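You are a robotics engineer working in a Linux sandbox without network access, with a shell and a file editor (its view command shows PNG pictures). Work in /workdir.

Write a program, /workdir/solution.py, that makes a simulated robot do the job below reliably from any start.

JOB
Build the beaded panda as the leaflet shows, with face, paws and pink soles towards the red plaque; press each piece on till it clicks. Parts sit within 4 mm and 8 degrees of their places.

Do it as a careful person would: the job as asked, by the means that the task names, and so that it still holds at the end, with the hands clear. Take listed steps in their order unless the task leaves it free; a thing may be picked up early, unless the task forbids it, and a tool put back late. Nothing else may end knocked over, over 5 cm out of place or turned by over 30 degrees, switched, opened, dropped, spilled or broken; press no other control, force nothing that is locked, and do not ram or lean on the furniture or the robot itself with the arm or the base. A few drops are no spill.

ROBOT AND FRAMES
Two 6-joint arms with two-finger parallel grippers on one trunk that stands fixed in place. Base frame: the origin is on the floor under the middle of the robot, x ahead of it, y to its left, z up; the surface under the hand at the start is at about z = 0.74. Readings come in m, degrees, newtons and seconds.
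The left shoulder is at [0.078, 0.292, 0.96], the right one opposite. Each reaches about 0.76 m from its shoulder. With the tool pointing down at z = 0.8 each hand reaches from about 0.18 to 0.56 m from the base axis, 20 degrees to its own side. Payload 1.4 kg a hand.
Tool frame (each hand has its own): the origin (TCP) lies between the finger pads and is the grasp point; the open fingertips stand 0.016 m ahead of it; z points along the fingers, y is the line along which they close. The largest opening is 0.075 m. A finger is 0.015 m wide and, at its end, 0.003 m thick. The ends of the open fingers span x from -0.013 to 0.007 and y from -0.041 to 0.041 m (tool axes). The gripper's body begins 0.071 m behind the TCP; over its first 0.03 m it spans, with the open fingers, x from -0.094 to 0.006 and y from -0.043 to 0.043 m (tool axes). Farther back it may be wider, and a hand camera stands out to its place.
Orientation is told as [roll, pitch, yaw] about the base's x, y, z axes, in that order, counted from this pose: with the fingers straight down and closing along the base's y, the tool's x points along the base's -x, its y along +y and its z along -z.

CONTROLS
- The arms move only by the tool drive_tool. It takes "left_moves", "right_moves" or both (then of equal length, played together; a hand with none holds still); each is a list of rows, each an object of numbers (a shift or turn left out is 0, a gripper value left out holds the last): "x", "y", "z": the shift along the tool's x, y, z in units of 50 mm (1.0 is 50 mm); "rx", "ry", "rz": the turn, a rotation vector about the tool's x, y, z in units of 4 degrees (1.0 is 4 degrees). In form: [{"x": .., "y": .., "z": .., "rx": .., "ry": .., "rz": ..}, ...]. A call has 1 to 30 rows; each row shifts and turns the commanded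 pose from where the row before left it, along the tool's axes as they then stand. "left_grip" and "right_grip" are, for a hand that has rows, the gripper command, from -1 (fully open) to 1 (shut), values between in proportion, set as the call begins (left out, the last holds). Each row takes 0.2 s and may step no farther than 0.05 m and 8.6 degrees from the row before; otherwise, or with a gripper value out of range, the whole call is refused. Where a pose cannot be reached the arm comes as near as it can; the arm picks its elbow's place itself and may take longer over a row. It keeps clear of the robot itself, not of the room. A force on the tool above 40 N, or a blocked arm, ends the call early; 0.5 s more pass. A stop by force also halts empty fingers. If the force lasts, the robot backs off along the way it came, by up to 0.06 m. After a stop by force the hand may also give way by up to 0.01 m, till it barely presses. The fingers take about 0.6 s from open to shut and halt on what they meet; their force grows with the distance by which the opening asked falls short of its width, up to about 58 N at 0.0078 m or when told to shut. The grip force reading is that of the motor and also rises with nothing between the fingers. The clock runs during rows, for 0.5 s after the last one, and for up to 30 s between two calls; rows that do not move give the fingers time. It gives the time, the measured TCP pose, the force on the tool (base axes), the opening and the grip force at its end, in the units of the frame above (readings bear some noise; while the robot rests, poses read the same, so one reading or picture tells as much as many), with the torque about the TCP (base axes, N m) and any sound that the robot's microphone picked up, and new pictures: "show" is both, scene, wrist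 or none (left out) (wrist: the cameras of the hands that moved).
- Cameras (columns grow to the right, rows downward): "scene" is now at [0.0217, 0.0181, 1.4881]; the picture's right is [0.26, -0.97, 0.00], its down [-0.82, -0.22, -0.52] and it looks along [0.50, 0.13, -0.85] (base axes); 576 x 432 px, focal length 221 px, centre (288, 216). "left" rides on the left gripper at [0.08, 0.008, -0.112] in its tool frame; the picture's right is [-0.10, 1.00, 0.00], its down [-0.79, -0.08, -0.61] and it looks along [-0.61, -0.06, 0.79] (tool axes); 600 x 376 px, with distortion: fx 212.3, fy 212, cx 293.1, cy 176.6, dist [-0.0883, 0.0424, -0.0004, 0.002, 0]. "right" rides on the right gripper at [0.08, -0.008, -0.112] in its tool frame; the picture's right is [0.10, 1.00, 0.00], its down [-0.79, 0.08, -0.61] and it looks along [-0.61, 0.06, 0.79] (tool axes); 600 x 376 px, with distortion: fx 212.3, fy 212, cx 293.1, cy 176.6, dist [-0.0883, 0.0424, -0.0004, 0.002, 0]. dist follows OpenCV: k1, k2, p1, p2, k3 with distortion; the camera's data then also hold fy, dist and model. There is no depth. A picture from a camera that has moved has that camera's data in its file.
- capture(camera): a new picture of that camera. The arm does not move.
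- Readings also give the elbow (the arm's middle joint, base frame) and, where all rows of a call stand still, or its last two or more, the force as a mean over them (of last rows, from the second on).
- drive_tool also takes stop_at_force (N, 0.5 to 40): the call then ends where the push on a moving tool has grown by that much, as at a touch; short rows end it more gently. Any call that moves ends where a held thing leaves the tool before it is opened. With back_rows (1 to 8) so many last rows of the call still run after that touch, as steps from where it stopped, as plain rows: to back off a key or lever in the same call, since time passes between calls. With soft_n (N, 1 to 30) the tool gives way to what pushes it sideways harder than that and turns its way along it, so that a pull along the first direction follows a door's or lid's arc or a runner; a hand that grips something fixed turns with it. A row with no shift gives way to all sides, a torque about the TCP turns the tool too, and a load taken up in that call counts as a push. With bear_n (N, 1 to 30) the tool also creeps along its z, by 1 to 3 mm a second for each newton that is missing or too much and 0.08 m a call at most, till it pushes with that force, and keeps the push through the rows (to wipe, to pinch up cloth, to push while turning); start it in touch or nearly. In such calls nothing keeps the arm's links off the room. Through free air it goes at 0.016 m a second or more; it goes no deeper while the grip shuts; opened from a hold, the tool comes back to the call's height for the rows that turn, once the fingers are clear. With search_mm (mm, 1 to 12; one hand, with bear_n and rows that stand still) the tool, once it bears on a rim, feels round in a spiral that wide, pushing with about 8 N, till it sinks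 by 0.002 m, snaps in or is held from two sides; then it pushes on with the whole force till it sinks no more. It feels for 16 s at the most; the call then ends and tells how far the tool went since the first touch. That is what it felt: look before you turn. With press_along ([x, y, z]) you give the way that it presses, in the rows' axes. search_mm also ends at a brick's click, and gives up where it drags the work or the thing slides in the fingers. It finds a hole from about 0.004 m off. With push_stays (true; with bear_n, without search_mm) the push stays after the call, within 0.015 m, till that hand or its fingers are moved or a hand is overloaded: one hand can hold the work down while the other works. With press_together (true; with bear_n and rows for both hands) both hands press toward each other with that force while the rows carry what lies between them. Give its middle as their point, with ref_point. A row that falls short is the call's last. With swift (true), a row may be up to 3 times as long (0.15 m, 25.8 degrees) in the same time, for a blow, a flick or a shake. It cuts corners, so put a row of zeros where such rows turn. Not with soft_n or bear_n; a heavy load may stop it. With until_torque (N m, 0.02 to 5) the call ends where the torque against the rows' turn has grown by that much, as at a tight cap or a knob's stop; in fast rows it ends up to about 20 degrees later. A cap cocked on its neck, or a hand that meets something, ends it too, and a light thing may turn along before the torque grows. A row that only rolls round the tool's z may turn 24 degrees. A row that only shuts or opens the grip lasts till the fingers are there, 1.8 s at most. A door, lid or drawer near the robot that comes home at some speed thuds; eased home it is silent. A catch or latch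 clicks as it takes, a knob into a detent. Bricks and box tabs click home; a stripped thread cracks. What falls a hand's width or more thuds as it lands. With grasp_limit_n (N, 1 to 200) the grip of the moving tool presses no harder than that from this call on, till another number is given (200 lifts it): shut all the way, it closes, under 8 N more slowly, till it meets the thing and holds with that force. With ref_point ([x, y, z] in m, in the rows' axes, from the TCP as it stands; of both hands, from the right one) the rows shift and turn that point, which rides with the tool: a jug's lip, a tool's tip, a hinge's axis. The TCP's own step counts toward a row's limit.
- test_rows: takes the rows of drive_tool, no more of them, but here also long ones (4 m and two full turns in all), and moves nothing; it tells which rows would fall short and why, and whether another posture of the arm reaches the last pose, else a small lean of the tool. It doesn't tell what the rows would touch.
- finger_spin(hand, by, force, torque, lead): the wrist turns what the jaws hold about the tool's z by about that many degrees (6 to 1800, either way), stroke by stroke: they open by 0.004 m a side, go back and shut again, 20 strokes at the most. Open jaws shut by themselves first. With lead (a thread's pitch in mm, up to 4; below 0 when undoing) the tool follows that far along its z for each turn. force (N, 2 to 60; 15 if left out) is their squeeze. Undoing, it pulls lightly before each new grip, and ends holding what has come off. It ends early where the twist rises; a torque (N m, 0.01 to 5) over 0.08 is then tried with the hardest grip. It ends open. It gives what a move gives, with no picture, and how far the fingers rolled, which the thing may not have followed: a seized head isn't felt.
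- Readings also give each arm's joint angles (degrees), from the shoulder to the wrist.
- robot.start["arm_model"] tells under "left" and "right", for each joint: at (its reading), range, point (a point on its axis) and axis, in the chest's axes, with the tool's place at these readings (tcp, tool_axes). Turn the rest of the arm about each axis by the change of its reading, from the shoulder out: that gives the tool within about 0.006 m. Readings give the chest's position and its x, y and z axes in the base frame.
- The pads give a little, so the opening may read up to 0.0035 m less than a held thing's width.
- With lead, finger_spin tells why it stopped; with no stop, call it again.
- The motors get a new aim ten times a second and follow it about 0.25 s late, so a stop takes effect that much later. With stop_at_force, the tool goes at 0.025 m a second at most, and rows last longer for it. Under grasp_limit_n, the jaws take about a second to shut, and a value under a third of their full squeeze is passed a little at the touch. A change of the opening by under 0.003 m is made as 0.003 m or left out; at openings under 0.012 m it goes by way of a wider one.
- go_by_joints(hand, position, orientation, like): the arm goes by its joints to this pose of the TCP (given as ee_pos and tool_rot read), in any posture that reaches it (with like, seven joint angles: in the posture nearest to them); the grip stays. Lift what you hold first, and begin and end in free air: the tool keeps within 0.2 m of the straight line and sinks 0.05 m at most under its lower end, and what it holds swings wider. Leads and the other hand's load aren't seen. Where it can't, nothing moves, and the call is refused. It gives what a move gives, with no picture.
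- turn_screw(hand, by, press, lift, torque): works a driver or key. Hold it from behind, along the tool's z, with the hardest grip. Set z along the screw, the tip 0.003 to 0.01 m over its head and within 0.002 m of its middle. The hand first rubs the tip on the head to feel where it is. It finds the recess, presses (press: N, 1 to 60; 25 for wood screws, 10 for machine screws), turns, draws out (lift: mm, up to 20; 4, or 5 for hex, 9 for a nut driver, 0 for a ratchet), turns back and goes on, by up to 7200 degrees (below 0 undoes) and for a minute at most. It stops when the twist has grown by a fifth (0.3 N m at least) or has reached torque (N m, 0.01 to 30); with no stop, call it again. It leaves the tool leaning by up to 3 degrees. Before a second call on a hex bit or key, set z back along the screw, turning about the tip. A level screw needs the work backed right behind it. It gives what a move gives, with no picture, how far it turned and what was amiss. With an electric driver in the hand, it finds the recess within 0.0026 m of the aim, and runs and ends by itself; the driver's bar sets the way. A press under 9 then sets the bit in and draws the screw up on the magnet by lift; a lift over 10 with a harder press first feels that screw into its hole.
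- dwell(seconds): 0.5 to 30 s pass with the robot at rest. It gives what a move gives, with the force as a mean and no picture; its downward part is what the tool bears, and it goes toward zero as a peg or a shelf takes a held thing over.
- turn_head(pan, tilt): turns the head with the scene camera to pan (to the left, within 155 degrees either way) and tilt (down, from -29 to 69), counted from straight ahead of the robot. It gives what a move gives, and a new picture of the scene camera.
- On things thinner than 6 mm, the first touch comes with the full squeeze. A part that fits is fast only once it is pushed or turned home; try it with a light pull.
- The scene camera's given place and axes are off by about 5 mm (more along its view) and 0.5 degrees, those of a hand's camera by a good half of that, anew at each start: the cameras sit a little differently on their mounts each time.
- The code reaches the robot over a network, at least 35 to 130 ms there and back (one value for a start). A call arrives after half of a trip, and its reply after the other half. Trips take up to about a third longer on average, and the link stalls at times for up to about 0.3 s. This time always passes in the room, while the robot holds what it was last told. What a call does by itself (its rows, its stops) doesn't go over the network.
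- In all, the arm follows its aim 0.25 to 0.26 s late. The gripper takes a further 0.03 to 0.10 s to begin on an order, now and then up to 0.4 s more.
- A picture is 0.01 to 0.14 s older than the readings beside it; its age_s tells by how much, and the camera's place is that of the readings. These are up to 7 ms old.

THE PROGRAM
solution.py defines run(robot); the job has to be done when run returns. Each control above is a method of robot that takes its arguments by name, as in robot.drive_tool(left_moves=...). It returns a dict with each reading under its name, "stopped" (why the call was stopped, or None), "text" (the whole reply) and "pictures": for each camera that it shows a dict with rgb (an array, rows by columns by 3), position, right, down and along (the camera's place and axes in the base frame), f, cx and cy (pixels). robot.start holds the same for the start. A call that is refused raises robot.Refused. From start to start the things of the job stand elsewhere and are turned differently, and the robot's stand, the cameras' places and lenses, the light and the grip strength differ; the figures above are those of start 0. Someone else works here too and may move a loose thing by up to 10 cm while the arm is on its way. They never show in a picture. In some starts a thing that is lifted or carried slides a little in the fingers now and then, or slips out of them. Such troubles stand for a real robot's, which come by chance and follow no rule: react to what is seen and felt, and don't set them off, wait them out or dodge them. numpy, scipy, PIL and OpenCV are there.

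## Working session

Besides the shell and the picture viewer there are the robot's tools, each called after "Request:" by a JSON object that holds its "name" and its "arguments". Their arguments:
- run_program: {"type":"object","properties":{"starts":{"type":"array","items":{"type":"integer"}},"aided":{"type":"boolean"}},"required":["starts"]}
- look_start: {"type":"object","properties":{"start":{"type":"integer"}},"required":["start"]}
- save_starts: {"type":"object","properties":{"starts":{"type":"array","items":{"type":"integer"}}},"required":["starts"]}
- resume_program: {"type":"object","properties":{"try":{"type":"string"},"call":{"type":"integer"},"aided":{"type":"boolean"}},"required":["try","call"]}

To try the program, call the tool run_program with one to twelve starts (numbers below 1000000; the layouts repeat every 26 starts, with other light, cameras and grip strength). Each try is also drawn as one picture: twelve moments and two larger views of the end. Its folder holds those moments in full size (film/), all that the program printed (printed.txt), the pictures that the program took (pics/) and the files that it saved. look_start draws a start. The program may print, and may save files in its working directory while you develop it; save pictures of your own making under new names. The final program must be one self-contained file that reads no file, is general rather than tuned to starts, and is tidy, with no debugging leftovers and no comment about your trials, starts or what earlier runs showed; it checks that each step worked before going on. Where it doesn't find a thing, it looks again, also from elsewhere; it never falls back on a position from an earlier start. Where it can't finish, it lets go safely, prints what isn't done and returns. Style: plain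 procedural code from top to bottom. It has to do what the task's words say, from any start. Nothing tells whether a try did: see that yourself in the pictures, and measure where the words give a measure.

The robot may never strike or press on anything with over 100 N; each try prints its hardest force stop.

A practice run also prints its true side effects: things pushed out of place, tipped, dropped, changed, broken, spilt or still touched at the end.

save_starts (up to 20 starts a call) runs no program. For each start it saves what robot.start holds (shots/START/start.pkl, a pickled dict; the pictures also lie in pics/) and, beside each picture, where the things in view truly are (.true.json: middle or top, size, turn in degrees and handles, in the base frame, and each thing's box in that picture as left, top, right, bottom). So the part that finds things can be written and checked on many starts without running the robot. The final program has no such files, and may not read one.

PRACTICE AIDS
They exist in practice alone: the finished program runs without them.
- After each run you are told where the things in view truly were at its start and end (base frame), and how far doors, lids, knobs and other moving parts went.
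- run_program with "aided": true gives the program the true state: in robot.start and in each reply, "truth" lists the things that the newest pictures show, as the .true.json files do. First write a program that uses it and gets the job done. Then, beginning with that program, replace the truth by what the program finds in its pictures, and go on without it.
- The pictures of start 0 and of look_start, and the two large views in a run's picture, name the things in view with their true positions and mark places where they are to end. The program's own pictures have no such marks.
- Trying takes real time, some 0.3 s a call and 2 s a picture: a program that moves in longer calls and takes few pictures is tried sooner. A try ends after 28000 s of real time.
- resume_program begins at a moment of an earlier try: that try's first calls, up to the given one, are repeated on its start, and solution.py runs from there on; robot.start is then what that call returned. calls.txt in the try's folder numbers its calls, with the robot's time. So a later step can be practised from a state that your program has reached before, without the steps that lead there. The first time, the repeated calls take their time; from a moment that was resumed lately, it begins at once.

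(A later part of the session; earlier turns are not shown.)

```bash
cd /workdir; cat src/*.py | cmp - solution.py && echo same_as_src; python -m py_compile solution.py && echo compiles; cat > /tmp/pl042.txt <<'E'
4010: panda plinth middle [0.524, 0.132, 0.757], turned -71.0 degrees
4011: panda plinth middle [0.517, 0.063, 0.757], turned -8.0 degrees
4012: panda plinth middle [0.491, 0.221, 0.757], turned -101.0 degrees
4013: panda plinth middle [0.523, 0.174, 0.757], turned -89.0 degrees
4014: panda plinth middle [0.549, 0.205, 0.757], turned 94.0 degrees
E
FROM=68 timeout 60 python dev/hidden.py 042 /tmp/pl042.txt 4010:tail 4011:tail 4012:tail 4013:tail 4014:foot; ls -la /tmp/hidden.png
```

```text
same_as_src
compiles
-rw-r--r-- 1 agent agent 2066169 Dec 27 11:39 /tmp/hidden.png
```

View /tmp/hidden.png

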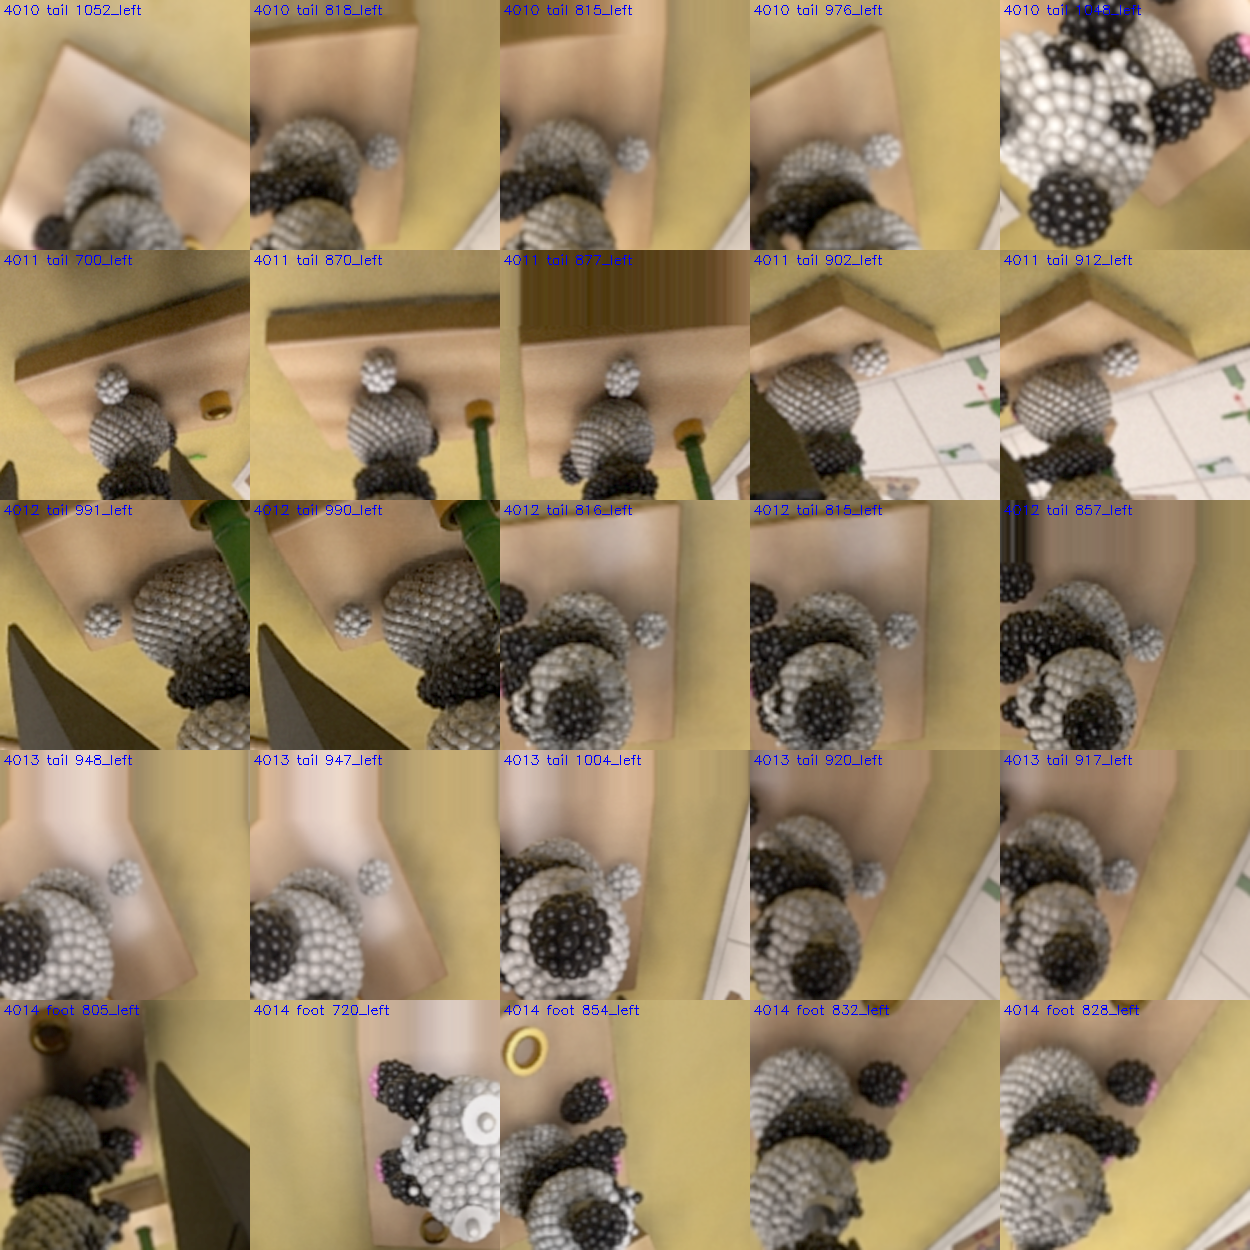

